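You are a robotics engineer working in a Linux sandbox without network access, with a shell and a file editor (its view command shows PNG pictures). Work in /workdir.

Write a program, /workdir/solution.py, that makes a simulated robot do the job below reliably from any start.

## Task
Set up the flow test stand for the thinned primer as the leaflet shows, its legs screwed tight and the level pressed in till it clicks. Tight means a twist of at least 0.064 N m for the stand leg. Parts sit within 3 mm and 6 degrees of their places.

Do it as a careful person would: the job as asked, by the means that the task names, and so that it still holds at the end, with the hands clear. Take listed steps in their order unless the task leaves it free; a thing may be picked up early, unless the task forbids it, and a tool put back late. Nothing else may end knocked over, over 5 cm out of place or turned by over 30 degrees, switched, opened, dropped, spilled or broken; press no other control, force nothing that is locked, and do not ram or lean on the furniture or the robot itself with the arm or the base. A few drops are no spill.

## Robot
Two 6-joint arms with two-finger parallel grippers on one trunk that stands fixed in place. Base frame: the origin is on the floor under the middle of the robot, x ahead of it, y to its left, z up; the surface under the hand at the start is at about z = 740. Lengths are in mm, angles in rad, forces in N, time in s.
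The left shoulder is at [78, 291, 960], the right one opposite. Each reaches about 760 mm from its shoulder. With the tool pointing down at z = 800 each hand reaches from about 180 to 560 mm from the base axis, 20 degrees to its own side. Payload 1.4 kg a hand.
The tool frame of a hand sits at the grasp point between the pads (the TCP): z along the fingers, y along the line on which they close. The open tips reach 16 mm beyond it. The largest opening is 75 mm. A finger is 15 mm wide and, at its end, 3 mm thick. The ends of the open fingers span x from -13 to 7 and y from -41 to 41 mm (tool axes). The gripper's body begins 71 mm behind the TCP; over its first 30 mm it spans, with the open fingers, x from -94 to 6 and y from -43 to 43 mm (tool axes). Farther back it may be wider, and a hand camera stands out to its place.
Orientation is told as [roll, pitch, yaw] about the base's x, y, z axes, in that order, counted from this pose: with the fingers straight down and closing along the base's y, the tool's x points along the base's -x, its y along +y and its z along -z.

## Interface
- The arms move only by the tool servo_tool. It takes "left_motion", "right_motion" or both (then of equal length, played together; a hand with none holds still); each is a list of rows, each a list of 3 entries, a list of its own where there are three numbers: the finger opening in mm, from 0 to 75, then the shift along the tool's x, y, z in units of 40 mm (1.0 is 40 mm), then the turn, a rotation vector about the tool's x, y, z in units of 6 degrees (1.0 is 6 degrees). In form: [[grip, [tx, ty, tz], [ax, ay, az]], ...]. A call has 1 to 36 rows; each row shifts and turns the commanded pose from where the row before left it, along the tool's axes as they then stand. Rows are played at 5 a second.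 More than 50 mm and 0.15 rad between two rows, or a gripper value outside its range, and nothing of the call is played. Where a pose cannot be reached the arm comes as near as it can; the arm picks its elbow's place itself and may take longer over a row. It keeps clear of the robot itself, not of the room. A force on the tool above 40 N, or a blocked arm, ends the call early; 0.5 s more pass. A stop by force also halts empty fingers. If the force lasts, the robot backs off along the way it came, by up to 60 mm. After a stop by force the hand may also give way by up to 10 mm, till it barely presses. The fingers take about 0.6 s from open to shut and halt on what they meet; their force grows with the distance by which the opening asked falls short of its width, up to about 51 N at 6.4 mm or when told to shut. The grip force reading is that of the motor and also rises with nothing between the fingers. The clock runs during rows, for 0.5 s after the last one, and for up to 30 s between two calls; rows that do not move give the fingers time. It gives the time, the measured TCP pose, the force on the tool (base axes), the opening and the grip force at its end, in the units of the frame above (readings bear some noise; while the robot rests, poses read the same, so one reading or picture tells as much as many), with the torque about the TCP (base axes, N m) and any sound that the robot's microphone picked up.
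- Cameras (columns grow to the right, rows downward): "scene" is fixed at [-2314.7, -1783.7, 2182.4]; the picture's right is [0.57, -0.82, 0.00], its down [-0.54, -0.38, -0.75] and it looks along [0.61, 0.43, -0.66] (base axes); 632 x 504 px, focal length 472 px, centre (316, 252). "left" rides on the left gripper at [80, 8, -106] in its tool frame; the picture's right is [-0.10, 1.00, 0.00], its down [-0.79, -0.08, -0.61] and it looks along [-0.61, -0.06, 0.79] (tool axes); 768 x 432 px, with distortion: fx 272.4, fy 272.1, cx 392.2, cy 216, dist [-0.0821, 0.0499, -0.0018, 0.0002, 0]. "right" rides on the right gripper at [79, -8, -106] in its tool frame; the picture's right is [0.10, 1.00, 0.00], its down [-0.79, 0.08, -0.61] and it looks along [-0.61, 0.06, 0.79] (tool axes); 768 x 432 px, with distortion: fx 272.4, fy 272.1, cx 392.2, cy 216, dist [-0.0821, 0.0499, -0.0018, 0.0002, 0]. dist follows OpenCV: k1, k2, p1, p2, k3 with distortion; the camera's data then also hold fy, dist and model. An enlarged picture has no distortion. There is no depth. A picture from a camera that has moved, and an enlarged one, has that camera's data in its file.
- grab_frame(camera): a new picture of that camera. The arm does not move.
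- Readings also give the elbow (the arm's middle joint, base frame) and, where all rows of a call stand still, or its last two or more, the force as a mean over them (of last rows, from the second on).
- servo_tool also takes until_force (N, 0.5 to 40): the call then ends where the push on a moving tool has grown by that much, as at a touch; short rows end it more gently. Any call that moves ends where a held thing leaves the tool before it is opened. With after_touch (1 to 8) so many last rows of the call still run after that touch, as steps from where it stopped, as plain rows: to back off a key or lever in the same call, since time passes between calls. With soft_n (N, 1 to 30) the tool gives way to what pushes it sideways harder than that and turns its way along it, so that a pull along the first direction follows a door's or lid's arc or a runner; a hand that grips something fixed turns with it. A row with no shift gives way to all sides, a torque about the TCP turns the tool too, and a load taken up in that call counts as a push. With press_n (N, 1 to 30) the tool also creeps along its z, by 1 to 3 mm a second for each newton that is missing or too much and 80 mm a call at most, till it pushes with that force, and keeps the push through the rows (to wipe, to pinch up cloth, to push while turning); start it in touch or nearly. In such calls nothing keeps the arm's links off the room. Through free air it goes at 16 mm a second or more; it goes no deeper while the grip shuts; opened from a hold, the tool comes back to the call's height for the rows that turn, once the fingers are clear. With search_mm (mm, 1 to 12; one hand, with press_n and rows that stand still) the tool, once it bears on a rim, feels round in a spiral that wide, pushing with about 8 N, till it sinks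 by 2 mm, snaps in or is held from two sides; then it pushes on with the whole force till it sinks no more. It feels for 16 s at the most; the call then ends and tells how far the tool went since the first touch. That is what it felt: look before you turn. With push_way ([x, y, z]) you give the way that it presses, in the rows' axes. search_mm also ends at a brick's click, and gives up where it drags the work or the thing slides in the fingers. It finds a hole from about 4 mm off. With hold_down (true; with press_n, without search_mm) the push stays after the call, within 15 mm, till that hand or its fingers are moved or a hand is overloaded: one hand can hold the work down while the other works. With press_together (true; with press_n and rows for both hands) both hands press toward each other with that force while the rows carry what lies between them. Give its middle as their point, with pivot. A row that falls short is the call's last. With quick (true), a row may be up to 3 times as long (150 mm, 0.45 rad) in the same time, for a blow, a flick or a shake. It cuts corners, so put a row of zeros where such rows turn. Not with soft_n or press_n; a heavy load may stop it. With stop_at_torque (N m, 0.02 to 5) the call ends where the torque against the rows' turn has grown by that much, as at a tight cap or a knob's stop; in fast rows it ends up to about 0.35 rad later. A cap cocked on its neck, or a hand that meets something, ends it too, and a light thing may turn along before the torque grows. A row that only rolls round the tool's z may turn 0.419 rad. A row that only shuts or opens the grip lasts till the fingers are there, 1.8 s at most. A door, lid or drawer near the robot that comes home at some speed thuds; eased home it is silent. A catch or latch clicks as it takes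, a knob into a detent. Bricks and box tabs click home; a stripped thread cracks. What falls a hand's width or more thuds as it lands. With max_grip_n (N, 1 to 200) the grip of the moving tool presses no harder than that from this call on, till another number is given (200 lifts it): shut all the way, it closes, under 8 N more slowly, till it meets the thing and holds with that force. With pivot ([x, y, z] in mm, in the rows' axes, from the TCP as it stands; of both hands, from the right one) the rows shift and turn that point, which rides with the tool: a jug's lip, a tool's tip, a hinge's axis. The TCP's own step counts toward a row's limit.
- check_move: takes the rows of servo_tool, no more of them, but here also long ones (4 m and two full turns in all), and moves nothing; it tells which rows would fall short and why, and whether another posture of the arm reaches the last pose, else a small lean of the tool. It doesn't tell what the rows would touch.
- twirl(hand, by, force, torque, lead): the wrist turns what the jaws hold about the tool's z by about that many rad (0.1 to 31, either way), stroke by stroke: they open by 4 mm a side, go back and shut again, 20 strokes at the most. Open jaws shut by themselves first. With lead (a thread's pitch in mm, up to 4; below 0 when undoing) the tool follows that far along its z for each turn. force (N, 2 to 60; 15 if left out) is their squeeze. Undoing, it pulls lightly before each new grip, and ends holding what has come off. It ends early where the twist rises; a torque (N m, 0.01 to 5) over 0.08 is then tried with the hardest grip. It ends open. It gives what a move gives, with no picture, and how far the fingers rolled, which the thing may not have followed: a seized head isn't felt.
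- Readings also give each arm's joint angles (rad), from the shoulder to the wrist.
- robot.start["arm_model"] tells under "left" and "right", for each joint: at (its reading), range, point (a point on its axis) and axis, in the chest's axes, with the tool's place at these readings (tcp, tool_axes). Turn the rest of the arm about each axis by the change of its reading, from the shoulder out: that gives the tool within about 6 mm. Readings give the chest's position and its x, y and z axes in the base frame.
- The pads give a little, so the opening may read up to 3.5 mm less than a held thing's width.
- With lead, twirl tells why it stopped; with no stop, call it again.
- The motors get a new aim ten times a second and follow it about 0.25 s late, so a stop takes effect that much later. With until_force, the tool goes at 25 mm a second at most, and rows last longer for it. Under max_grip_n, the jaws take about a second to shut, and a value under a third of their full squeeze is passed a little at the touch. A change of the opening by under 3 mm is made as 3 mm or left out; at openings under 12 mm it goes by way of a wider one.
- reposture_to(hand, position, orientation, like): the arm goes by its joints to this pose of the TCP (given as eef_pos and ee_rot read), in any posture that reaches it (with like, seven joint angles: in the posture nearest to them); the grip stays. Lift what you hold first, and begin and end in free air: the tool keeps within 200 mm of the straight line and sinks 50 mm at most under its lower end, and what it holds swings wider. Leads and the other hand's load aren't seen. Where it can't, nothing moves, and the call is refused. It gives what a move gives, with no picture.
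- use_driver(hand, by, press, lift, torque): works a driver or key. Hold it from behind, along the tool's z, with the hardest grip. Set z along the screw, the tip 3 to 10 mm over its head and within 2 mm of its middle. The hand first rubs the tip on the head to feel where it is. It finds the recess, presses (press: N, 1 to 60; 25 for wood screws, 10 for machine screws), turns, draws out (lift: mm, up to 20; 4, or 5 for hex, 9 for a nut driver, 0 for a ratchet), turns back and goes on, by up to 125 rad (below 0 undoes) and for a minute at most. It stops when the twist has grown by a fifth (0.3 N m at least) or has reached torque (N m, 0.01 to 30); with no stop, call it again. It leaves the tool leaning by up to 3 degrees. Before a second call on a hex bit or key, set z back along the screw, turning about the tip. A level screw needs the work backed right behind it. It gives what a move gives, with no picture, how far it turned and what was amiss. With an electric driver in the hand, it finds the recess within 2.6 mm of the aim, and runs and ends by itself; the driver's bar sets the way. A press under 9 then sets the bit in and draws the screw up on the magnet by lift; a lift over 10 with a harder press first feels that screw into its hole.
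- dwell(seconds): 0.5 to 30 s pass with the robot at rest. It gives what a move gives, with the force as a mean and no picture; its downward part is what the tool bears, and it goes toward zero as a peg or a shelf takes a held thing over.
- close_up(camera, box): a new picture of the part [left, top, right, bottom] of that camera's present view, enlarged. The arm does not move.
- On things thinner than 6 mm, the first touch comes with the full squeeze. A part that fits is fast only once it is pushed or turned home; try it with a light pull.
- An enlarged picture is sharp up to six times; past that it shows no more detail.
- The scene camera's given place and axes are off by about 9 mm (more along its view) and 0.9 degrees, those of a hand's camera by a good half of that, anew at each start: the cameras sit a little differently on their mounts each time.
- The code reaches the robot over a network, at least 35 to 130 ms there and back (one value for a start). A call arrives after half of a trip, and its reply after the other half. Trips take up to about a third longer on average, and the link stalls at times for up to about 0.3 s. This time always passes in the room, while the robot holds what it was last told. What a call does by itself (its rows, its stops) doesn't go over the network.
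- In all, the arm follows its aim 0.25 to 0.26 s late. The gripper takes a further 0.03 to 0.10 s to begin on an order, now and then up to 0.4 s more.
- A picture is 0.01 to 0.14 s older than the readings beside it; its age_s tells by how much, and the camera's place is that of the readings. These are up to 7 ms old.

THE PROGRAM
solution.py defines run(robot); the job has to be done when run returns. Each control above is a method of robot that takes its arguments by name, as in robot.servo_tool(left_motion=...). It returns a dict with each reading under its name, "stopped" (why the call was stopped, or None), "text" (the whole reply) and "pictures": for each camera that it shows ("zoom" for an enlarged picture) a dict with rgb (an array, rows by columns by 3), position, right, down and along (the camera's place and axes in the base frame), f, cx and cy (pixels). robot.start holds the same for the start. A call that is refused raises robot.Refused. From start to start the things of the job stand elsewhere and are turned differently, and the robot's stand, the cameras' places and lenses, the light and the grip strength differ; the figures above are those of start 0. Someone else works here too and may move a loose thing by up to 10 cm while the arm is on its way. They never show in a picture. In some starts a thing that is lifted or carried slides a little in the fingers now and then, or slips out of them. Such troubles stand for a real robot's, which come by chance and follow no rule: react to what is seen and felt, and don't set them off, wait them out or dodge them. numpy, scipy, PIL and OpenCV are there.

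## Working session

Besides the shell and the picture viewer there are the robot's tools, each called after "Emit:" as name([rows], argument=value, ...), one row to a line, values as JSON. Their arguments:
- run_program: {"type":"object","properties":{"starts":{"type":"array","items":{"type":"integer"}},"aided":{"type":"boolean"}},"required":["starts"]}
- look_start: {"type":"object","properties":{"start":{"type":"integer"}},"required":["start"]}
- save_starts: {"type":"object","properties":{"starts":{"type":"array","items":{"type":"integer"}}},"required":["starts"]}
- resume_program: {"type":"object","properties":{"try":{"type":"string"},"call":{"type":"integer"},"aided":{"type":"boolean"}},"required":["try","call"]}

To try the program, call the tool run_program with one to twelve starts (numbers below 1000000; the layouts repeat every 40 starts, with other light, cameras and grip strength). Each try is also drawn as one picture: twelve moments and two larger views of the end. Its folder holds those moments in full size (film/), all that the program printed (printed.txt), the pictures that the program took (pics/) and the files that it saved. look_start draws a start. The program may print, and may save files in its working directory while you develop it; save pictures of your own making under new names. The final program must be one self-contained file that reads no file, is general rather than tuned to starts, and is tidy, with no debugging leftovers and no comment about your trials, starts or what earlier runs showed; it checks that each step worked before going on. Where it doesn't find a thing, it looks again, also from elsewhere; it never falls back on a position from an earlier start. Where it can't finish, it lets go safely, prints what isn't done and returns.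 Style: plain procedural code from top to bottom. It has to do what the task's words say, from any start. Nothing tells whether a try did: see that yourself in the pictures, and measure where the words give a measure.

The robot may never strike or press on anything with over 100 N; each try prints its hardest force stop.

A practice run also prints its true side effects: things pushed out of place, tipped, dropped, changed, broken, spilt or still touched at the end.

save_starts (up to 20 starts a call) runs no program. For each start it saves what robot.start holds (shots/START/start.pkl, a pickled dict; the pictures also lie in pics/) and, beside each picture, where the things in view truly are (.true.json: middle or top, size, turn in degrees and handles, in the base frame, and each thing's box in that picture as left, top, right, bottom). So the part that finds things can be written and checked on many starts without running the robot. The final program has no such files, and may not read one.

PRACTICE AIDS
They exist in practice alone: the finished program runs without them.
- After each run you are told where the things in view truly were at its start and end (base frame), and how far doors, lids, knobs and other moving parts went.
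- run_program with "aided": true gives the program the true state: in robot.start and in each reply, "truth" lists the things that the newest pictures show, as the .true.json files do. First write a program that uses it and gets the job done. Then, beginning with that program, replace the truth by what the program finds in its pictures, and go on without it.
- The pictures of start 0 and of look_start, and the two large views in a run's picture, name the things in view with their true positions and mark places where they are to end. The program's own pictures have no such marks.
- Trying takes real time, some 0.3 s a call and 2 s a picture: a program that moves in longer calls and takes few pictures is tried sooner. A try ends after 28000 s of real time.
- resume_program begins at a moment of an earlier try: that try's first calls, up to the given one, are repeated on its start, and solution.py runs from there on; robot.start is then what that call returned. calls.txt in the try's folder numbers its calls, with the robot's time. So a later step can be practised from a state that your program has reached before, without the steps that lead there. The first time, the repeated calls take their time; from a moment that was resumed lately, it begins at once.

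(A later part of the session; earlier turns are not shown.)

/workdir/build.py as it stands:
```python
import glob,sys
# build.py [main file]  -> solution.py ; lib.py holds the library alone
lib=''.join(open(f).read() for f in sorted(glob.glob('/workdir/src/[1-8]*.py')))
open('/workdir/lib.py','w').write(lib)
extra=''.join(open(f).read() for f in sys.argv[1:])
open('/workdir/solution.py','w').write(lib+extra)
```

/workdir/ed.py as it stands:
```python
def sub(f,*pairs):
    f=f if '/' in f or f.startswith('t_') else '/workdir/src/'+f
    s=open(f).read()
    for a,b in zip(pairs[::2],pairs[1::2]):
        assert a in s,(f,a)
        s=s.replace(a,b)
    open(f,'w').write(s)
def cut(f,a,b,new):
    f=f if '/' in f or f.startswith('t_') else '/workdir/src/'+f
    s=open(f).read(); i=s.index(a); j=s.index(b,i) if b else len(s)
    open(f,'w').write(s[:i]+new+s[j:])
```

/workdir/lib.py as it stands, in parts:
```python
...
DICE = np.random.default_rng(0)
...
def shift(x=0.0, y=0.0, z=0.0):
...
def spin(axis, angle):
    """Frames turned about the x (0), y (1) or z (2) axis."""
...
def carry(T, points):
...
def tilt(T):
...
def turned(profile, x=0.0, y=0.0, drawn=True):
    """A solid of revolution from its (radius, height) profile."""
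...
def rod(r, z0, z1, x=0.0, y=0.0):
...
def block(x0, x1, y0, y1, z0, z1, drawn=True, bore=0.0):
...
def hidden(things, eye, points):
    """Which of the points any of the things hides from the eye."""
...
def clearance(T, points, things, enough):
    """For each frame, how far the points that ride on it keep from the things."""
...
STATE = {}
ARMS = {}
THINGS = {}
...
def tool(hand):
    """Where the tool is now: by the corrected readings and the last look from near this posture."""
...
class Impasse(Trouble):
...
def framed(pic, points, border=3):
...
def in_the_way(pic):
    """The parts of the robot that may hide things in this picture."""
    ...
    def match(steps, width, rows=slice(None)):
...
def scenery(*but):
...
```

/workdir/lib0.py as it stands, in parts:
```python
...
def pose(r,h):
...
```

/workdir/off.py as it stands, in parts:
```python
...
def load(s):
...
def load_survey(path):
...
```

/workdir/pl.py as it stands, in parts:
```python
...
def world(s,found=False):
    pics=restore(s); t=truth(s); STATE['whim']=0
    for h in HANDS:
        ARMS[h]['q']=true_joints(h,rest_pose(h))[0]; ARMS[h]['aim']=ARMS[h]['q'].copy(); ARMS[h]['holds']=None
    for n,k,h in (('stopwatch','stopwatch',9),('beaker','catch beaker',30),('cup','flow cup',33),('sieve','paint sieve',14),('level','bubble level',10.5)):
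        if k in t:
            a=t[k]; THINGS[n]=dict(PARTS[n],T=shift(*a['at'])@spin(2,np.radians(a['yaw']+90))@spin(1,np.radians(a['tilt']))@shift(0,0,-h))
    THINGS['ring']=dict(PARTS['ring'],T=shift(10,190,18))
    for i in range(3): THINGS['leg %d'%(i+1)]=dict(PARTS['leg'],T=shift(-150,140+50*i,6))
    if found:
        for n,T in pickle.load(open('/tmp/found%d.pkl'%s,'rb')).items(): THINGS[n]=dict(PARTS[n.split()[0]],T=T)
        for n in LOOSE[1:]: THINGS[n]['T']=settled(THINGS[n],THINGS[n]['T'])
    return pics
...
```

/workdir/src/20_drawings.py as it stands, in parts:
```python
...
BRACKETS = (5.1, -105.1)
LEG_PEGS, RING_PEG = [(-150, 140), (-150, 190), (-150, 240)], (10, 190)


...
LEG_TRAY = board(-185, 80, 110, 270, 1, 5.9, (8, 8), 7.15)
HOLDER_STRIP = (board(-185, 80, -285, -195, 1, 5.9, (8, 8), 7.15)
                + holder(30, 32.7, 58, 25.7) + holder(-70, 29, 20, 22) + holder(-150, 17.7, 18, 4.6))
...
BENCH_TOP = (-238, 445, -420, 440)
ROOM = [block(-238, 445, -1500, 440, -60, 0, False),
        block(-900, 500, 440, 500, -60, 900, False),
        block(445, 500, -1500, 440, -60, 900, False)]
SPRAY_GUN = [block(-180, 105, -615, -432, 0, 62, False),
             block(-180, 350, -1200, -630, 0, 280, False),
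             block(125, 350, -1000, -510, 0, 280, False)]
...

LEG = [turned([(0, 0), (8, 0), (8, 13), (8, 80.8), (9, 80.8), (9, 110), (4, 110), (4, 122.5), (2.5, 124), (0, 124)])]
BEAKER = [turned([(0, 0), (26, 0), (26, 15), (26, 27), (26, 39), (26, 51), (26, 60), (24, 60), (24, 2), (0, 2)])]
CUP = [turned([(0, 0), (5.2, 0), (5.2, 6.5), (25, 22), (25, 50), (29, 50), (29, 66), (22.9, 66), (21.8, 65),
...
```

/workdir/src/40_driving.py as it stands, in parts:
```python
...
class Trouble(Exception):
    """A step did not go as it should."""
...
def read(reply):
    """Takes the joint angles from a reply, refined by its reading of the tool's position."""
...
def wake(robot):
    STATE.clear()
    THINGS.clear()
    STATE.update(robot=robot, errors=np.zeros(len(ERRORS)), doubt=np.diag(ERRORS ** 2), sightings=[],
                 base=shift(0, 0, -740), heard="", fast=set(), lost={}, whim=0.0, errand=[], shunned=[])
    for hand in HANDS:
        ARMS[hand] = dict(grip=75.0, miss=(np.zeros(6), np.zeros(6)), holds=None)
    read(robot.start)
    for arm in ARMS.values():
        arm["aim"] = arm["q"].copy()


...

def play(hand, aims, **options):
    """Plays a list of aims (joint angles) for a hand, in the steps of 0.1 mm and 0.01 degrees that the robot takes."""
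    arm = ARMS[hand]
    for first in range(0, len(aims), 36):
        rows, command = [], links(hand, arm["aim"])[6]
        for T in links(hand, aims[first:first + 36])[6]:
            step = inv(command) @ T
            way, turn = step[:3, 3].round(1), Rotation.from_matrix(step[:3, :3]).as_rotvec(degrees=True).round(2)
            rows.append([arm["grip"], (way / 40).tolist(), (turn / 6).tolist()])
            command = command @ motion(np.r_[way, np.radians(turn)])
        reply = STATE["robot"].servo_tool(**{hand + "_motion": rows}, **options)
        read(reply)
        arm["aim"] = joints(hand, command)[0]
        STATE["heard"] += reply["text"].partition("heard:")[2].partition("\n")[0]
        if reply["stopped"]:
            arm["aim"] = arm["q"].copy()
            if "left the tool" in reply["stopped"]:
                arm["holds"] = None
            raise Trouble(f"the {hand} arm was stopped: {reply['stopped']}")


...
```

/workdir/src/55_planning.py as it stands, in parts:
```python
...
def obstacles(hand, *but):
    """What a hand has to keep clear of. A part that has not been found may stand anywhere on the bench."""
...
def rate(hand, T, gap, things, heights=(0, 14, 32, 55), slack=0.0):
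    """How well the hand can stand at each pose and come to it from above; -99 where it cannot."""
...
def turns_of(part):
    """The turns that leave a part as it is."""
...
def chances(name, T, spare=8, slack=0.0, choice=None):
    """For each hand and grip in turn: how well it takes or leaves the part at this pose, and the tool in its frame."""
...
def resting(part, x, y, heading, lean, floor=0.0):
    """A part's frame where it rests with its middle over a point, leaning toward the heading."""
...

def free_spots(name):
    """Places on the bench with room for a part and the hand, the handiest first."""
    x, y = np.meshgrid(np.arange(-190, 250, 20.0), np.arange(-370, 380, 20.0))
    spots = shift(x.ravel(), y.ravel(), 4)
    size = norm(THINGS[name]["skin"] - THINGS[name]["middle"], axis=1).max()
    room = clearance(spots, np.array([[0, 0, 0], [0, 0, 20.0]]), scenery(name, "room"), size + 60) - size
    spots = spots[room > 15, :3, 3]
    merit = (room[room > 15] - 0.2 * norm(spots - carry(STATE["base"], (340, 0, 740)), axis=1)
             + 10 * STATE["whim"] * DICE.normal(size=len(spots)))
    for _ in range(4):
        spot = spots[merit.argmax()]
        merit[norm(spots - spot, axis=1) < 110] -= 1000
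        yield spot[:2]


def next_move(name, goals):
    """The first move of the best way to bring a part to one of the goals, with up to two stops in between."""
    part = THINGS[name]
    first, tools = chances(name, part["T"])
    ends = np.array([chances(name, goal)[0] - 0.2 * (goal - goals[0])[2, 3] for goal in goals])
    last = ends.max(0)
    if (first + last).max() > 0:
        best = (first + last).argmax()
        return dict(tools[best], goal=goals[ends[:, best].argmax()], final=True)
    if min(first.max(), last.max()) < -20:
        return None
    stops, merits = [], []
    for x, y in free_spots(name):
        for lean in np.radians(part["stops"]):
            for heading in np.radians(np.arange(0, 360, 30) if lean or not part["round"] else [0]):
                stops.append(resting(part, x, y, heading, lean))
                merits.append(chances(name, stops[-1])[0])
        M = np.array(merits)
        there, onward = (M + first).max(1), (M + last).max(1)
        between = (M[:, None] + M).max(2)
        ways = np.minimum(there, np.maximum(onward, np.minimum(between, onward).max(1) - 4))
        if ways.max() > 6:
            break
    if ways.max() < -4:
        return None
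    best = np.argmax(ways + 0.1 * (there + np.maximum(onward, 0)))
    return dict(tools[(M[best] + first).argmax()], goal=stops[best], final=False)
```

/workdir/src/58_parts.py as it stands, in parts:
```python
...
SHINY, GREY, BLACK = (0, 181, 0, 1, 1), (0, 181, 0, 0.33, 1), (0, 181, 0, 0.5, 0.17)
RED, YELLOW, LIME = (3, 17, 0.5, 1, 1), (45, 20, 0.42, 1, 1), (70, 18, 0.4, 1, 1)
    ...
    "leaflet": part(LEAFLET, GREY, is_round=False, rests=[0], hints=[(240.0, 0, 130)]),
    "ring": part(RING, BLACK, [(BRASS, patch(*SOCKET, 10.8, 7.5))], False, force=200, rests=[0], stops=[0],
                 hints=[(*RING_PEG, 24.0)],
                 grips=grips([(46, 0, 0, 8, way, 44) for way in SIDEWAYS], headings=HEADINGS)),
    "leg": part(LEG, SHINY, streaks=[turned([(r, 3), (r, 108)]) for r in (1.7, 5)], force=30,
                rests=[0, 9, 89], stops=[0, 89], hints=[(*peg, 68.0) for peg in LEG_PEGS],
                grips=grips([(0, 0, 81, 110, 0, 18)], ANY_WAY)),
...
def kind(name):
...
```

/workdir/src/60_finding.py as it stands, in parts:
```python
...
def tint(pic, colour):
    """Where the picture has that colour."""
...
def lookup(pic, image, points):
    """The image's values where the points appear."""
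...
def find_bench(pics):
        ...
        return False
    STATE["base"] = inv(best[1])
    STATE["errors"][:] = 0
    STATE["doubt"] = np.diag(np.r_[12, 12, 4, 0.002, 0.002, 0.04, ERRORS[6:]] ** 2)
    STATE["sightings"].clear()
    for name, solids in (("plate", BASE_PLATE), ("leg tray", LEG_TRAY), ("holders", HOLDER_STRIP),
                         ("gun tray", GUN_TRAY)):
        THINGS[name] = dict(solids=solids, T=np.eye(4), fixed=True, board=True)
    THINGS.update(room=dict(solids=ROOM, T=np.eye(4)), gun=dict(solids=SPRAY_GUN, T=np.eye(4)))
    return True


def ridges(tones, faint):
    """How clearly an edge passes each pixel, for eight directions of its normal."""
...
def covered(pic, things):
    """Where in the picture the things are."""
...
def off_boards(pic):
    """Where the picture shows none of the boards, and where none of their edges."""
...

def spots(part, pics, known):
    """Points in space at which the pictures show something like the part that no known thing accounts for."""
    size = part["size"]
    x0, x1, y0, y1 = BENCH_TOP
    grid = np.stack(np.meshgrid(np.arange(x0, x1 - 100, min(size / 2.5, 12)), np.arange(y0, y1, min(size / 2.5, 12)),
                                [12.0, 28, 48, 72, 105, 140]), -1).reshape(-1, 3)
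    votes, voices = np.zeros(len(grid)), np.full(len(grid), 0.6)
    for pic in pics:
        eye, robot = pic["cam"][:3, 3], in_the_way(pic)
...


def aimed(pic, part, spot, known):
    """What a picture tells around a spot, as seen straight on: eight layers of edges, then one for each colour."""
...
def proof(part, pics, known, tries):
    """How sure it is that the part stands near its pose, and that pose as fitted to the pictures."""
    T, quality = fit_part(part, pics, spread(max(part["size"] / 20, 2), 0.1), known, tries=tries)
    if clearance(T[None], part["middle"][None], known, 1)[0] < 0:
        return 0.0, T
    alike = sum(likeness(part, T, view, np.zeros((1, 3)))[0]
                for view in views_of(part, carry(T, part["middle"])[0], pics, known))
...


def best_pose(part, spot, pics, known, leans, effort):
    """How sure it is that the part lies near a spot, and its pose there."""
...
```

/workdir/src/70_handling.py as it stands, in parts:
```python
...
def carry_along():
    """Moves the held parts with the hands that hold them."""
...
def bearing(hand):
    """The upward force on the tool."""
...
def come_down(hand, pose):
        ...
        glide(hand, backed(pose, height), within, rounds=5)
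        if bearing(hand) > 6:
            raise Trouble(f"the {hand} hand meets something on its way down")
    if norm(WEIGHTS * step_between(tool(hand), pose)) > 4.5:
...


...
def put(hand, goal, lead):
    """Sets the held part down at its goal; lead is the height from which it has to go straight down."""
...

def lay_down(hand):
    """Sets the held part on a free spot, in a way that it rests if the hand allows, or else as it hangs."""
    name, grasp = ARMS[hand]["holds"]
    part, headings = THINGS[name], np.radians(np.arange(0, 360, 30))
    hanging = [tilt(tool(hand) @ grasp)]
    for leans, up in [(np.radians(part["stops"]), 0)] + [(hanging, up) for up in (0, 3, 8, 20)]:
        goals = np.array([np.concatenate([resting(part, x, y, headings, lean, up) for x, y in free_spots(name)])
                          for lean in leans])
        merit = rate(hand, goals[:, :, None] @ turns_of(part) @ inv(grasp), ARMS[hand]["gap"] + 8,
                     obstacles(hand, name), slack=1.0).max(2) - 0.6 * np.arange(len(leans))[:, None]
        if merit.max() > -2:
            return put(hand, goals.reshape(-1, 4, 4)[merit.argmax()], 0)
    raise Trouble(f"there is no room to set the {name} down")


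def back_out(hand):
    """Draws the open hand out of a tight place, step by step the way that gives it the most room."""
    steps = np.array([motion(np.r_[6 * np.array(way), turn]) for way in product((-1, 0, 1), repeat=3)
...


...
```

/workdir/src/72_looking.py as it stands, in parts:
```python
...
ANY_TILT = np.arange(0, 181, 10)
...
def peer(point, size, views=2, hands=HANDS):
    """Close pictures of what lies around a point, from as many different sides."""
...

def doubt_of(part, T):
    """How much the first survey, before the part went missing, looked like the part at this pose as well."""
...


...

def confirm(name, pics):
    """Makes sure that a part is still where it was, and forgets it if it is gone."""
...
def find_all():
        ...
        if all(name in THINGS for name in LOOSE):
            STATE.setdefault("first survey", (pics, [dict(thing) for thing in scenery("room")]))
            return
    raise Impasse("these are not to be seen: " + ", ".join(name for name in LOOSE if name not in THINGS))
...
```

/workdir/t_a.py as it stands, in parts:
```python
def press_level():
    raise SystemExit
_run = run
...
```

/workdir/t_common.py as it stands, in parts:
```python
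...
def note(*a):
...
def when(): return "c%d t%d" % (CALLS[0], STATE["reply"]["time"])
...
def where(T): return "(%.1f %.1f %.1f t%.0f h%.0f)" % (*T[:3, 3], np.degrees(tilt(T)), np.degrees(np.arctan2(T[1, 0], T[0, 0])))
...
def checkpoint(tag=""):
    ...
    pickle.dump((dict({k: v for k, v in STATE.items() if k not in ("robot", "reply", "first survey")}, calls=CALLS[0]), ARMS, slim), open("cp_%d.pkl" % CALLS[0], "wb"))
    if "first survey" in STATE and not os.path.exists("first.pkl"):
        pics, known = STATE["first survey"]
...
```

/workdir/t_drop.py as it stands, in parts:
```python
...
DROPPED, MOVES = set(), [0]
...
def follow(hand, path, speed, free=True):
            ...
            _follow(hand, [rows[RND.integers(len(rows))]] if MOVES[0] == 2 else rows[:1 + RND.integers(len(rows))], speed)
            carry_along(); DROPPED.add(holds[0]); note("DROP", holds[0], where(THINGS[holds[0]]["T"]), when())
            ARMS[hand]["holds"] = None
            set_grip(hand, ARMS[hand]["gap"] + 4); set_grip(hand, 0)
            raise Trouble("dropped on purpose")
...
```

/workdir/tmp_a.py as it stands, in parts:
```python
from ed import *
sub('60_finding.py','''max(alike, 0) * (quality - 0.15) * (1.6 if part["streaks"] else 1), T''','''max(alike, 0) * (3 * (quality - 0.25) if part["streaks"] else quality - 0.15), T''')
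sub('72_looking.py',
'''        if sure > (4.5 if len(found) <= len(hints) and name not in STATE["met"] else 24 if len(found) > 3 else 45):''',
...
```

View /workdir/v/a.png

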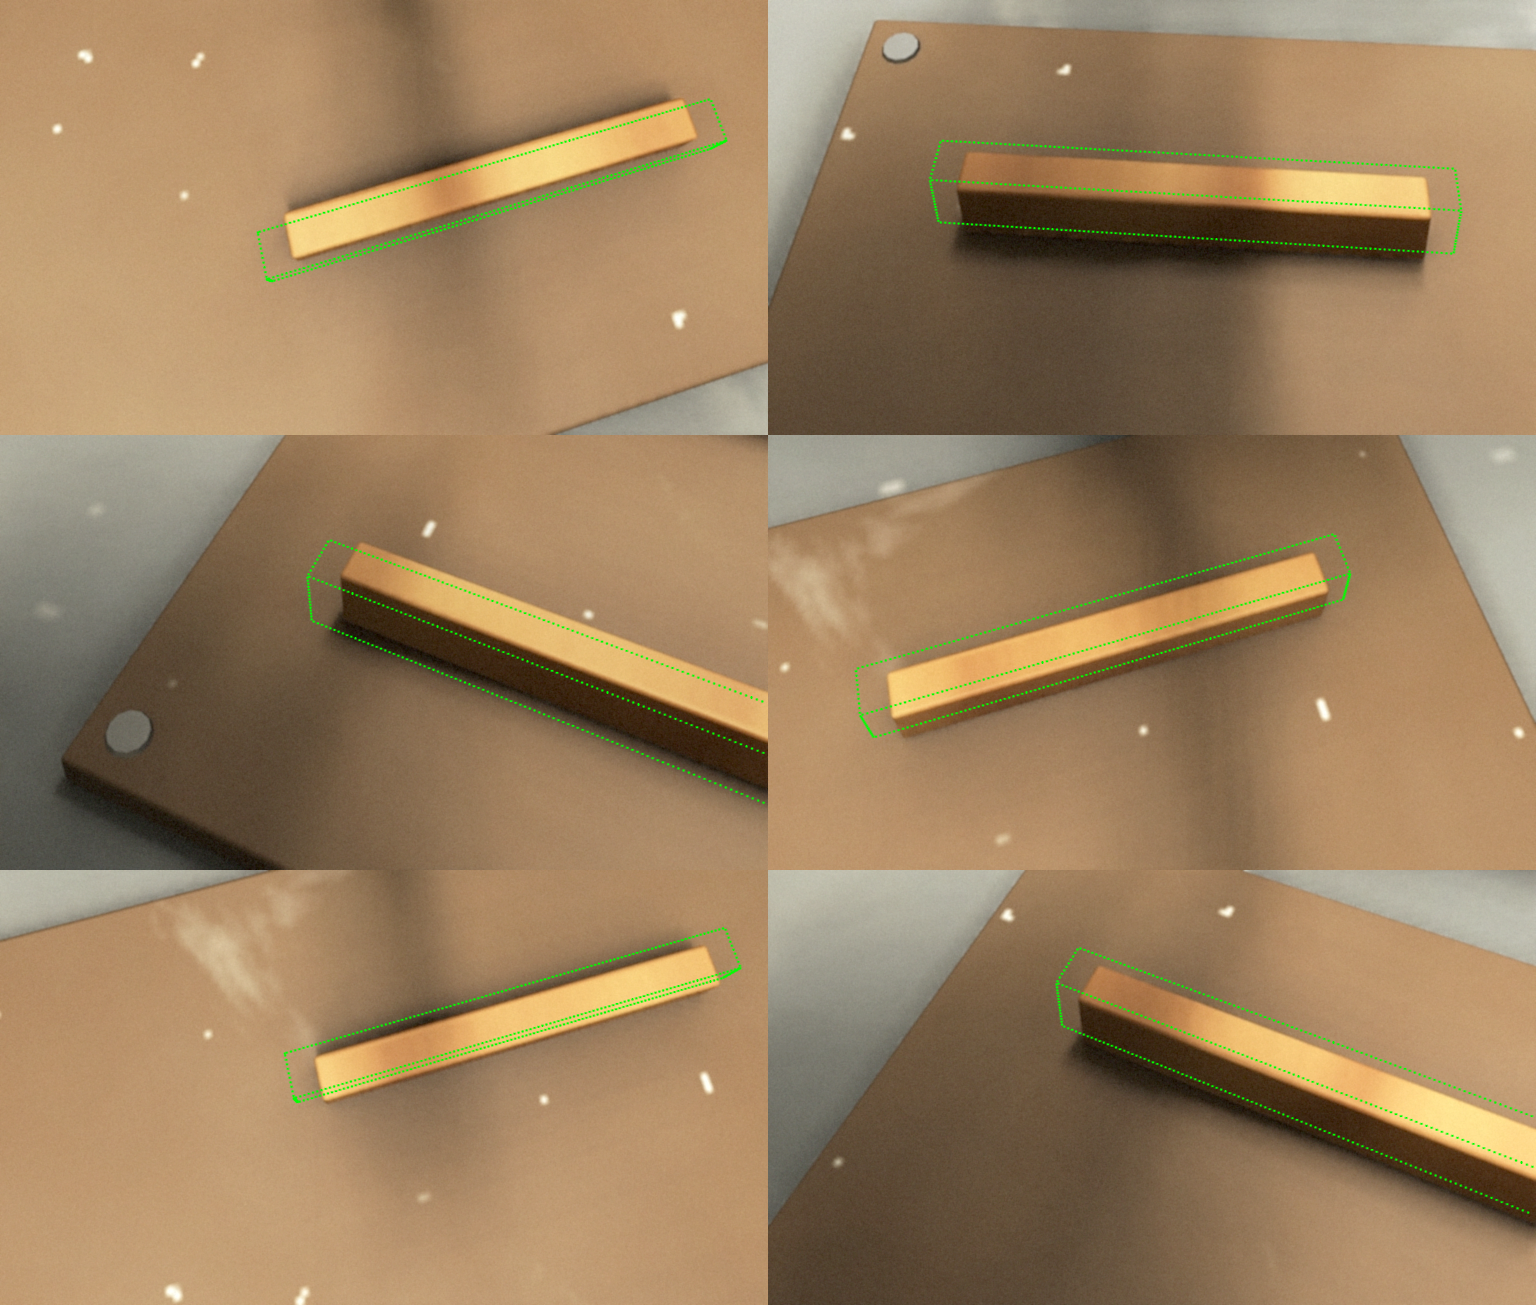

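```bash
cd /workdir; python3 - <<'E'
from ed import *
sub('20_drawings.py','''LEG_PEGS, RING_PEG = [(-150, 140), (-150, 190), (-150, 240)], (10, 190)
''','''LEG_PEGS, RING_REST = [(-150, 140), (-150, 190), (-150, 240)], (10, 190)
''','''HOLDER_STRIP = (''','''RESTS = [block(-30, 50, y - 4, y + 4, 6, 18, False) for y in (154, 226)] + [rod(3, 11, 15, *peg) for peg in LEG_PEGS]
HOLDER_STRIP = (''','''LEG = [turned([(0, 0), (8, 0), (8, 13), (8, 80.8), (9, 80.8), (9, 110), (4, 110), (4, 122.5), (2.5, 124), (0, 124)])]
''','''LEG = [turned([(0, 13), (3.4, 13), (3.4, 0), (8, 0), (8, 13), (8, 80.8), (9, 80.8), (9, 110), (4, 110), (4, 122.5),
               (2.5, 124), (0, 124)])]
''')
sub('58_parts.py','RING_PEG','RING_REST','force=30,\n                rests=[0, 9, 89]','force=200,\n                rests=[0, 9, 89]')
sub('60_finding.py','''    THINGS.update(room=dict(solids=ROOM, T=np.eye(4)), gun=dict(solids=SPRAY_GUN, T=np.eye(4)))
''','''    for name, solids in (("room", ROOM), ("gun", SPRAY_GUN), ("rests", RESTS)):
        THINGS[name] = dict(solids=solids, T=np.eye(4))
''')
cut('60_finding.py','def spots(','def aimed(','''def evidence(part, grid, pics, known):
    """How much the pictures show something like the part at each point, where no known thing accounts for it."""
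    votes, voices = np.zeros(len(grid)), np.full(len(grid), 0.6)
    for pic in pics:
        eye, robot = pic["cam"][:3, 3], in_the_way(pic)
        bare, unlined = off_boards(pic)
        clear = unlined * (1 - covered(pic, [thing for thing in known if "board" not in thing] + robot))
        like = cv2.blur(tint(pic, part["colour"]), (3, 3))
        if part["colour"] not in (RED, BLACK):
            like *= cv2.dilate(unlined * ridges(pic["tones"], pic["faint"]).max(0), np.ones((5, 5))) * (0.6 + 0.4 * bare)
        like += sum(2 * tint(pic, colour) for colour, _ in part["marks"])
        rows = np.flatnonzero(framed(pic, grid))
        rows = rows[~hidden(known + robot, eye, grid[rows])]
        blur = 0.5 * min(part["size"], 50) * pic["f"] / eye[2]
        for total, image in ((votes, like * clear), (voices, clear)):
            total[rows] += lookup(pic, cv2.GaussianBlur(image, (0, 0), blur), grid[rows])
    return votes / voices * (1 - grid[:, 2] / 400)


def spots(part, pics, known):
    """The points with the most evidence of the part, not counting what the first survey showed there too."""
    (x0, x1, y0, y1), pace = BENCH_TOP, min(part["size"] / 2.5, 12)
    grid = np.stack(np.meshgrid(np.arange(x0, x1 - 100, pace), np.arange(y0, y1, pace), [12.0, 28, 48, 72, 105, 140]), -1)
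    grid = grid.reshape(-1, 3)
    merit = evidence(part, grid, pics, known) - 0.8 * evidence(part, grid, *STATE["first survey"])
    while merit.max() > 0.03:
        spot = grid[merit.argmax()]
        yield spot
        merit[norm((grid - spot) * [1, 1, 0.6], axis=1) < min(1.2 * part["size"], 45)] = 0


''')
sub('60_finding.py','''    if clearance(T[None], part["middle"][None], known, 1)[0] < 0:
        return 0.0, T
''','''    gap = min(carry(T, part["skin"])[:, 2].min(), clearance(T[None], part["skin"], known, 10)[0])
    if abs(gap) > 8 or clearance(T[None], part["middle"][None], known, 1)[0] < 0:
        return 0.0, T
''')
sub('40_driving.py','''shunned=[])
''','''shunned=[])
    STATE["first survey"] = [], []
''')
cut('72_looking.py','def doubt_of(','def confirm(','''def novelty(part, sure, T):
    """How sure a find is, less how much the first survey looked like the part at that pose too."""
    pics, known = STATE["first survey"]
    return sure - max(proof(dict(part, T=T), pics, known, 6)[0], 0) if pics else sure


def search(name, pics, seen):
    """Looks for a part in the pictures, and from close by where they leave doubt, unless that spot has been seen."""
    part, known, found = kind(name), scenery("room"), []
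    taken = [thing["T"][:2, 3] for thing in THINGS.values() if "skin" in thing]
    hints = [np.array(spot) for spot in part.get("hints", ()) if all(norm(place - spot[:2]) > 15 for place in taken)]
    for spot in chain(hints, islice(spots(part, pics, known), 20)):
        usual = len(found) < len(hints) and name not in STATE["lost"]
        sure, T = best_pose(part, spot, pics, known, [0] if usual else part["rests"], 4)
        found.append((novelty(part, sure, T), T, carry(T, part["middle"])[0]) if sure > 3 else (3, T, spot))
        sure, T, _ = max(found, key=lambda pose: pose[0])
        if name not in STATE["lost"] and sure > (4.5 if usual else 24 if len(found) > 3 else 45):
            return T
        if sure > 30 and len(found) > 3:
            break
    found += [(6, None, np.array(spot)) for spot in part.get("hollows", ())]
    found += [(10, None, STATE["lost"][name])] if name in STATE["lost"] else []
    queue, limit = [spot for _, _, spot in sorted(found, key=lambda pose: pose[0])], len(seen) + 4
    while queue and len(seen) < limit:
        spot = queue.pop()
        if all(norm(spot - old) > part["size"] / 3 + 6 for old in seen):
            seen.append(spot)
            sure, T = best_pose(part, spot, peer(spot, part["size"] + 15), known, np.union1d(part["rests"], ANY_TILT), 16)
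            if novelty(part, sure, T) > 11:
                middle = carry(T, part["middle"])[0]
                if norm(middle - spot) < part["size"] / 3 + 6:
                    return T
                queue.append(middle)
                limit += 1
    return None


''')
sub('72_looking.py','''            STATE.setdefault("first survey", (pics, [dict(thing) for thing in scenery("room")]))
''','''            if not STATE["lost"]:
                STATE["first survey"] = pics, [dict(thing) for thing in scenery("room")]
''')
sub('70_handling.py','''        if bearing(hand) > 6:
            raise Trouble(f"the {hand} hand meets''','''        if bearing(hand) > 6 and (tool(hand) - pose)[2, 3] > 3.5:
            raise Trouble(f"the {hand} hand meets''')
cut('55_planning.py','def free_spots(','def next_move(','''def free_spots(name):
    """Places on the bench with room for a part and the hand, the handiest first."""
    x, y = np.meshgrid(np.arange(-190, 250, 20.0), np.arange(-370, 380, 20.0))
    spots, size = shift(x.ravel(), y.ravel(), 4), THINGS[name]["size"]
    room = clearance(spots, np.array([[0, 0, 0], [0, 0, 20.0]]), scenery(name, "room"), size + 60)
    good = room > 15 + (min(size, 20) if name.startswith("leg") else size)
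    spots = spots[good, :3, 3]
    merit = (room[good] - 0.2 * norm(spots - carry(STATE["base"], (340, 0, 740)), axis=1)
             + 10 * STATE["whim"] * DICE.normal(size=len(spots)))
    for _ in range(5):
        spot = spots[merit.argmax()]
        merit[norm(spots - spot, axis=1) < 110] -= 1000
        yield spot[:2]


def free_poses(name, spot, lean, floor=0.0):
    """The poses with that tilt in which a part has room over a spot."""
    part = THINGS[name]
    headings = np.radians(np.arange(0, 360, 30) if lean or not part["round"] else [0])
    poses = resting(part, *spot, headings, lean, floor)
    return poses[clearance(poses, part["skin"], scenery(name, "room"), 15) > 12]


''')
sub('55_planning.py','''    for x, y in free_spots(name):
        for lean in np.radians(part["stops"]):
            for heading in np.radians(np.arange(0, 360, 30) if lean or not part["round"] else [0]):
                stops.append(resting(part, x, y, heading, lean))
                merits.append(chances(name, stops[-1])[0])
        M = np.array(merits)
''','''    for spot in free_spots(name):
        stops += [T for lean in np.radians(part["stops"]) for T in free_poses(name, spot, lean)]
        merits += [chances(name, T)[0] for T in stops[len(merits):]]
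        M = np.array(merits)
''')
cut('70_handling.py','def lay_down(hand','def back_out(','''def lay_down(hand):
    """Sets the held part down where it can well be taken again: as it rests if the hand allows, or else as it hangs."""
    name, grasp = ARMS[hand]["holds"]
    part, spots = THINGS[name], list(free_spots(name))
    hanging = [tilt(tool(hand) @ grasp)]
    for leans, up in [(np.radians(part["stops"]), 0)] + [(hanging, up) for up in (0, 3, 8, 20)]:
        goals = [(T, i) for i, lean in enumerate(leans) for spot in spots for T in free_poses(name, spot, lean, up)]
        goals, order = (np.array(column) for column in zip(*goals))
        merit = rate(hand, goals[:, None] @ turns_of(part) @ inv(grasp), ARMS[hand]["gap"] + 8,
                     obstacles(hand, name), slack=1.0).max(1) - 0.6 * order
        best = [i for i in np.argsort(-merit)[:16] if merit[i] > -2]
        if best:
            return put(hand, goals[max(best, key=lambda i: merit[i] + max(chances(name, goals[i])[0].max(), -5))], 0)
    raise Trouble(f"there is no room to set the {name} down")


''')
sub('t_drop.py','carry_along(); DROPPED.add(holds[0]); note("DROP", holds[0], where(THINGS[holds[0]]["T"]), when())','DROPPED.add(holds[0]); note("DROP", holds[0], where(tool(hand) @ holds[1]), when())')
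sub('t_common.py','if "first survey" in STATE and not','if STATE["first survey"][0] and not')
sub('/workdir/off.py','gun=dict(solids=SPRAY_GUN, T=np.eye(4)))','gun=dict(solids=SPRAY_GUN, T=np.eye(4)),rests=dict(solids=RESTS,T=np.eye(4))); STATE.setdefault("first survey",([],[]))')
E
python3 build.py t_common.py
cat > ls3.py <<'E'
# ranks of the true spot in the surveys after a loss
from lt import *
def load_first(run):
    pics,known=pickle.load(open('runs/%s/first.pkl'%run,'rb'))
    for pic in pics: pic['tones']=cv2.GaussianBlur(np.sqrt(pic["rgb"].astype(np.float32) + 4), (0, 0), 0.8)
    return pics,known
def cases(run):
    L=open('runs/%s/log.txt'%run).read().split('\n'); out=[]
    for i,l in enumerate(L):
        m=re.match(r' *gone: (.*)',l)
        if m and 'peer' in L[i+1]:
            c=int(re.search(r'c(\d+)',L[i+1].split(']')[1]).group(1))
            for k in L[i:]:
                n=re.search(r'inspect %s \[ ?([\d.]+) +([\d.]+) *\] \((\S+) (\S+) (\S+) t(\S+) h(\S+)\)'%m.group(1),k)
                if n:
                    v=[float(x) for x in n.groups()]
                    out.append((m.group(1),c,shift(*v[2:5])@spin(2,np.radians(v[6]))@spin(1,np.radians(v[5])),v[1])); break
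    return out
if __name__=='__main__':
 for run in sys.argv[1:]:
  first=load_first(run)
  for n,c,TT,q in cases(run)[:7]:
    if not os.path.exists('runs/%s/survey_%d.pkl'%(run,c)): continue
    pics=load_survey('%s/survey_%d.pkl'%(run,c)); THINGS.pop(n,0); P=kind(n); STATE['first survey']=first; known=scenery('room'); out=[]; t=time.time()
    for spot in islice(spots(P,pics,known),8):
        sure,T=best_pose(P,spot,pics,known,P['rests'],4); nov=novelty(P,sure,T) if sure>3 else sure
        err=norm((T-TT)[:3,3])+norm(carry(T,2*P['middle'])-carry(TT,2*P['middle'])); dist=norm(carry(T,P['middle'])-carry(TT,P['middle']))
        out.append('%s%.0f'%('*' if err<10 else '~' if dist<25 else '^' if norm(spot-carry(TT,P['middle']))<50 else '',nov))
    print(run,n,c,carry(TT,P['middle'])[0].round(),'t%.0f'%np.degrees(tilt(TT)),' '.join(out),'%.0fs'%(time.time()-t),flush=True)
E
(python3 ls3.py 044_start0 044_start6 044_start11  > /tmp/a1.txt 2>&1 &  python3 ls3.py 044_start9 044_start15 > /tmp/a2.txt 2>&1; wait); cat /tmp/a1.txt /tmp/a2.txt
```

```text
044_start0 leg 1 74 [-152.  131.   68.] t9 *55 2 *55 0 -1 2 -0 *54 17s
044_start0 leg 1 122 [-31.  57.  74.] t0 3 -1 2 2 -3 1 0 0 16s
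044_start0 leg 1 230 [-31.  57.  74.] t0 4 2 -0 1 -1 1 -1 0 18s
044_start0 leg 2 319 [-150.  189.   68.] t0 0 0 -0 *65 0 ~1 *65 2 20s
044_start0 leg 3 411 [-88. 172.  66.] t174 0 2 0 2 -1 1 -3 1 20s
044_start0 leg 3 458 [ -7. 388.   9.] t89 ~43 3 ~43 1 -2 ~24 ~43 ~43 18s
044_start6 leg 1 70 [-101.  118.   68.] t0 0 -0 *52 *52 0 *52 0 *52 17s
044_start6 leg 2 159 [-40.  42.  73.] t0 3 -1 1 10 0 2 0 0 19s
044_start6 leg 3 246 [-51. 129.  68.] t0 3 0 2 10 1 0 0 0 19s
044_start11 leg 1 72 [-105.   10.    9.] t89 ~23 ~10 ~15 ~23 3 ~24 1 -1 16s
044_start11 leg 2 189 [-159.  188.   68.] t9 2 ~20 ~3 0 *35 0 -0 0 13s
044_start11 leg 3 277 [-112.  170.   12.] t94 7 2 7 7 1 14 -0 0 13s
044_start9 leg 1 73 [-79.  91.   9.] t89 ~18 *28 -0 1 -0 -0 0 0 18s
044_start9 leg 1 122 [-68.  88.   9.] t89 -1 ~15 1 6 2 0 0 -1 17s
044_start9 leg 1 176 [-77.  96.   9.] t89 -0 0 4 1 *29 1 -1 1 18s
044_start9 leg 1 261 [162. -13.   9.] t89 -1 *40 *42 -0 -1 6 0 0 20s
044_start9 leg 2 435 [-149.  190.   68.] t0 0 -0 0 0 1 0 *27 *27 14s
044_start9 leg 3 524 [-86. 183.  67.] t0 0 -0 -0 -0 0 1 *73 2 17s
044_start15 leg 1 70 [-149.  140.   68.] t0 *72 *72 0 0 0 0 3 *73 15s
044_start15 leg 2 160 [-60. 166.  15.] t89 3 2 5 -0 14 *23 2 -1 21s
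044_start15 leg 3 252 [-106.  204.   68.] t0 15 6 *77 2 2 0 *76 *79 17s
```

```bash
cd /workdir; python3 - <<'E'
from ed import *
sub('40_driving.py','''            if "left the tool" in reply["stopped"]:
                arm["holds"] = None
''','''            if arm["holds"] and "left the tool" in reply["stopped"]:
                lose(hand)
''','''def play(hand, aims''','''def lose(hand):
    """Reckons that the held part has fallen straight down."""
    name, grasp = ARMS[hand]["holds"]
    poses = shift(0, 0, -np.arange(0, 400, 2.0)) @ tool(hand) @ grasp
    THINGS[name]["T"] = poses[np.argmax(clearance(poses, THINGS[name]["skin"], scenery(name), 5) < 1)]
    ARMS[hand]["holds"] = None


def play(hand, aims''')
sub('72_looking.py','''    for spot in chain(hints, islice(spots(part, pics, known), 20)):
''','''    if name in STATE["lost"]:
        hints += [STATE["lost"][name] + part["size"] * np.array([x, y, 0]) for x, y in product((0, -1, 1), repeat=2)]
    for spot in chain(hints, islice(spots(part, pics, known), 20)):
''')
sub('t_drop.py','''            ARMS[hand]["holds"] = None
            set_grip''','''            lose(hand)
            set_grip''')
E
cat > t_dall.py <<'E'

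TO_DROP = ["stopwatch", "beaker", "cup", "level", "sieve", "ring"]
_find_all = find_all
FAILS = [0]
def find_all():
    try: _find_all()
    except Impasse:
        raise SystemExit
E
sed -i 's/raise SystemExit/raise STATE["robot"].Refused("given up")/' t_dall.py
python3 build.py t_common.py; (python3 pl.py 0 1 2 3 5 6 7 8 9 10 > /tmp/a1.txt 2>&1 &  python3 pl.py 11 12 13 15 16 17 18 19 54 57 > /tmp/a2.txt 2>&1; wait); cat /tmp/a1.txt /tmp/a2.txt | sed 's/leg [123] [lr]18//g; s/stopwatch/sw/; s/beaker/bk/g'
```

```text
0  p30 h-89  |  p20 h-15  |  p20 h-14  | sw r60 p10 h67  | bk l2 p30 h15  | ring l44 p20 h-15  | level r22 p19 h74  | cup r58 p29 h29  | sieve r58 p21 h-48 
1  p40 h-14  |  p40 h-15  |  p19 h0  | sw r44 p39 h-24  | bk l2 p29 h-44  | ring l44 p30 h-14  | level l22 p19 h-74  | cup r58 p39 h29  | sieve r58 p29 h62 
2 FETCH level r22 p20 h-30 roll 0 -> -70,-349,0 t0 6s |  p50 h59  |  p50 h-15  |  p39 h-15  | sw r60 p0 h34  | bk l2 p49 h-45  | ring l44 p40 h-14  | level r22 p40 h-90  | cup r58 p49 h0  | sieve r58 p49 h29 
3  p39 h-14  |  p20 h0  |  p20 h0  | sw l60 p29 h-55 VIA -190,30 t0 7s | stopwatch r60 p40 h59  | bk l2 p29 h14  | ring l44 p20 h-14  | level l22 p19 h-59  | cup l58 p29 h0  | sieve l58 p29 h-62 
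5  p30 h-90  |  p20 h-14  |  p20 h0  | sw r44 p9 h98  | bk l52 p10 h-75  | ring l44 p20 h-15  | level r22 p29 h30  | cup l58 p19 h-15  | sieve r58 p30 h-6 
6  p19 h-15  |  p19 h0  |  p19 h15  | sw r44 p9 h83  | bk l52 p0 h-90  | ring l44 p20 h-14  | level l22 p9 h59  | cup r58 p39 h75  | sieve r58 p40 h8 
7  p40 h-14  |  p40 h-14  |  p19 h-15  | sw r44 p9 h-4  | bk l2 p30 h-60  | ring l44 p30 h-14  | level r22 p30 h59  | cup r58 p30 h-15  | sieve r58 p31 h-48 
8  p40 h-15  |  p19 h0  |  p20 h14  | sw l44 p30 h-93  | bk l2 p30 h-44  | ring l44 p20 h-14  | level l22 p20 h-59  | cup r58 p-12 h-99 p70 | sieve r58 p49 h0 
9  p20 h0  |  p20 h15  |  p19 h15  | sw r60 p20 h-84  | bk l52 p0 h-15  | ring l44 p19 h0  | level l22 p-20 h-119  | cup r58 p49 h29  | sieve l58 p19 h-62 
10  p19 h-14  |  p20 h0  |  p20 h14  | sw l60 p0 h32  | bk l52 p9 h-14  | ring l44 p19 h-15  | level r22 p40 h30  | cup r58 p39 h0  | sieve r58 p39 h-17 
11  p20 h14  |  p19 h29  |  p19 h-15  | sw l44 p0 h-3 VIA -150,-50 t0 9s | stopwatch l60 p0 h0  | bk l52 p0 h-29  | ring l44 p19 h-15  | level l22 p10 h-90  | cup r58 p39 h60  | sieve l58 p20 h-75 
12  p39 h-15  |  p39 h-15  |  p19 h-14  | sw r60 p39 h-13  | bk l2 p29 h-59  | ring l44 p29 h-14  | level r22 p29 h-15  | cup r58 p40 h15  | sieve r58 p31 h51 
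13  p39 h-15  |  p39 h-14  |  p19 h0  | sw r44 p19 h37  | bk l2 p30 h14  | ring l44 p29 h-15  | level r22 p49 h29  | cup l58 p29 h-60  | sieve r58 p40 h9 
15  p39 h-14  |  p39 h-14  |  p19 h-15  | sw r44 p9 h63  | bk l2 p29 h-59  | ring l44 p30 h0  | level r22 p40 h29  | cup r58 p29 h45  | sieve r58 p40 h-14 
16  p40 h0  |  p39 h14  |  p20 h14  | sw r44 p40 h92  | bk l2 p29 h-30  | ring l44 p29 h0  | level l22 p30 h-59  | cup l58 p18 h-75 p50 | sieve r58 p19 h15 VIA -190,-90 t0 9s | sieve l58 p40 h-45 
17 FETCH cup r58 p46 h-10 roll 21 -> 214,-330,3 t48 1s |  p50 h-14  |  p40 h-14  |  p39 h-14  | sw r60 p-10 h96  | bk l2 p50 h-60  | ring l44 p39 h-14  | level r22 p40 h74  | cup r58 p57 h0 VIA -190,-10 t0 9s | cup l58 p40 h-59  | sieve r58 p49 h-35 
18  p19 h0  |  p19 h15  |  p19 h30  | sw l44 p0 h-136  | bk l52 p0 h0  | ring l44 p19 h0  | level l22 p-9 h75  | cup r58 p36 h-1 p70 | sieve l58 p40 h-62 
19 FETCH level l23 p0 h80 roll -45 -> -110,-109,3 t4 12s |  p49 h-15  |  p39 h-15  |  p39 h0  | sw r44 p30 h25  | bk l2 p30 h-44  | ring l44 p40 h-14  | level l22 p28 h-15  | cup l58 p39 h-60  | sieve r58 p50 h0 
54  p30 h-89  |  p19 h-15  |  p20 h0  | sw r60 p0 h82  | bk l52 p9 h-29  | ring l44 p19 h-15  | level l22 p-27 h89 VIA -154,-41 t110 7s | level r22 p-30 h-59 p80 | cup r58 p-1 h-89 p80 | sieve r58 p39 h-2 
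57 FETCH cup r58 p46 h-13 roll 21 -> 214,-330,3 t48 1s |  p50 h-15  |  p40 h-14  |  p39 h-15  | sw r60 p-10 h96  | bk l2 p50 h-60  | ring l44 p39 h-14  | level r22 p39 h74  | cup r58 p57 h0 VIA -190,-10 t0 9s | cup l58 p40 h-59  | sieve r58 p49 h-35 
```

```bash
cd /workdir; python3 - <<'E'
from ed import *
sub('55_planning.py','''    good = room > 15 + (min(size, 20) if name.startswith("leg") else size)
    spots = spots[good, :3, 3]
    merit = (room[good] - 0.2 * norm(spots - carry(STATE["base"], (340, 0, 740)), axis=1)
             + 10 * STATE["whim"] * DICE.normal(size=len(spots)))
''','''    spots = spots[:, :3, 3]
    away = norm((spots - carry(STATE["base"], (340, 0, 740))) * [1.4, 1, 0], axis=1)
    merit = room - 0.2 * away + 10 * STATE["whim"] * DICE.normal(size=len(spots))
    merit[(room < 12 + (20 if name.startswith("leg") else size)) | (away > 520)] = -np.inf
''')
E
python3 build.py t_common.py; (python3 pl.py 2 3 17 > /tmp/a1.txt 2>&1 &  python3 pl.py 11 16 19 54 > /tmp/a2.txt 2>&1; wait); cat /tmp/a1.txt /tmp/a2.txt | sed 's/leg [123] [lr]18//g; s/stopwatch/sw/; s/beaker/bk/g'
```

```text
2 FETCH level r22 p20 h-30 roll 0 -> -70,-349,0 t0 6s |  p50 h59  |  p50 h-15  |  p39 h-15  | sw r60 p0 h34  | bk l2 p49 h-45  | ring l44 p40 h-14  | level r22 p40 h-90  | cup r58 p49 h0  | sieve r58 p49 h29 
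3  p39 h-14  |  p20 h0  |  p20 h0  | sw l60 p29 h-55 VIA -190,30 t0 6s | stopwatch r60 p40 h59  | bk l2 p29 h14  | ring l44 p20 h-14  | level l22 p19 h-59  | cup l58 p29 h0  | sieve l58 p29 h-62 
17 FETCH cup r58 p46 h-10 roll 21 -> -130,-350,0 t0 3s |  p50 h-14  |  p40 h-14  |  p39 h-14  | sw r60 p-10 h96  | bk l2 p50 h-60  | ring l44 p39 h-14  | level r22 p40 h89  | cup r58 p50 h0  | sieve r58 p49 h-35 
11  p20 h14  |  p19 h29  |  p19 h-15  | sw l44 p0 h-3 VIA -150,-50 t0 8s | stopwatch l60 p0 h0  | bk l52 p0 h-29  | ring l44 p19 h-15  | level l22 p10 h-90  | cup r58 p39 h60  | sieve l58 p20 h-75 
16  p40 h0  |  p39 h14  |  p20 h14  | sw r44 p40 h92  | bk l2 p29 h-30  | ring l44 p29 h0  | level l22 p30 h-59  | cup l58 p18 h-75 p50 | sieve r58 p19 h15 VIA -190,-90 t0 7s | sieve l58 p40 h-45 
19 FETCH level l23 p0 h80 roll -45 -> -130,-149,3 t4 12s |  p49 h-15  |  p39 h-15  |  p39 h0  | sw r44 p30 h25  | bk l2 p30 h-44  | ring l44 p40 h-14  | level r22 p43 h45  | cup l58 p39 h-60  | sieve r58 p50 h0 
54  p30 h-89  |  p19 h-15  |  p20 h0  | sw r60 p0 h82  | bk l52 p9 h-29  | ring l44 p19 h-15  | level l22 p-27 h89 VIA -154,-41 t110 7s | level r22 p-30 h-59 p80 | cup r58 p-1 h-89 p80 | sieve r58 p39 h-2 
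```

```bash
cd /workdir; python3 - <<'E'
from ed import *
sub('55_planning.py','''    stops, merits = [], []
    for spot in free_spots(name):
        stops += [T for lean in np.radians(part["stops"]) for T in free_poses(name, spot, lean)]
        merits += [chances(name, T)[0] for T in stops[len(merits):]]
        M = np.array(merits)
''','''    stops, merits = [part["T"]], [np.full(len(first), -99.0)]
    for spot in free_spots(name):
        stops += [T for lean in np.radians(part["stops"]) for T in free_poses(name, spot, lean)]
        merits += [chances(name, T)[0] for T in stops[len(merits):]]
        M = np.array(merits)
''')
sub('70_handling.py','''        goals = [(T, i) for i, lean in enumerate(leans) for spot in spots for T in free_poses(name, spot, lean, up)]
        goals, order = (np.array(column) for column in zip(*goals))
''','''        goals = [np.concatenate([free_poses(name, spot, lean, up) for spot in spots]) for lean in leans]
        goals, order = np.concatenate(goals), np.repeat(np.arange(len(leans)), [len(poses) for poses in goals])
''')
E
cat > t_quit.py <<'E'

_find_all = find_all
def find_all():
    try: _find_all()
    except Impasse:
        raise STATE["robot"].Refused("given up")
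E
python3 build.py t_common.py t_quit.py; python3 pl.py 17 3| cut -c1-200; python3 - <<'E'
from pl import *
world(3,True); print(rate('left',np.zeros((0,24,4,4)),30,obstacles('left')).max(1))
E
```

```text
17 FETCH cup r58 p46 h-10 roll 21 -> -130,-350,0 t0 3s | leg 1 l18 p50 h-14  | leg 2 l18 p40 h-14  | leg 3 l18 p39 h-14  | stopwatch r60 p-10 h96  | beaker l2 p50 h-60  | ring l44 p39 h-14  | level r2
3 leg 1 l18 p39 h-14  | leg 2 l18 p20 h0  | leg 3 l18 p20 h0  | stopwatch l60 p29 h-55 VIA -190,30 t0 7s | stopwatch r60 p40 h59  | beaker l2 p29 h14  | ring l44 p20 h-14  | level l22 p19 h-59  | cup 
[]
```

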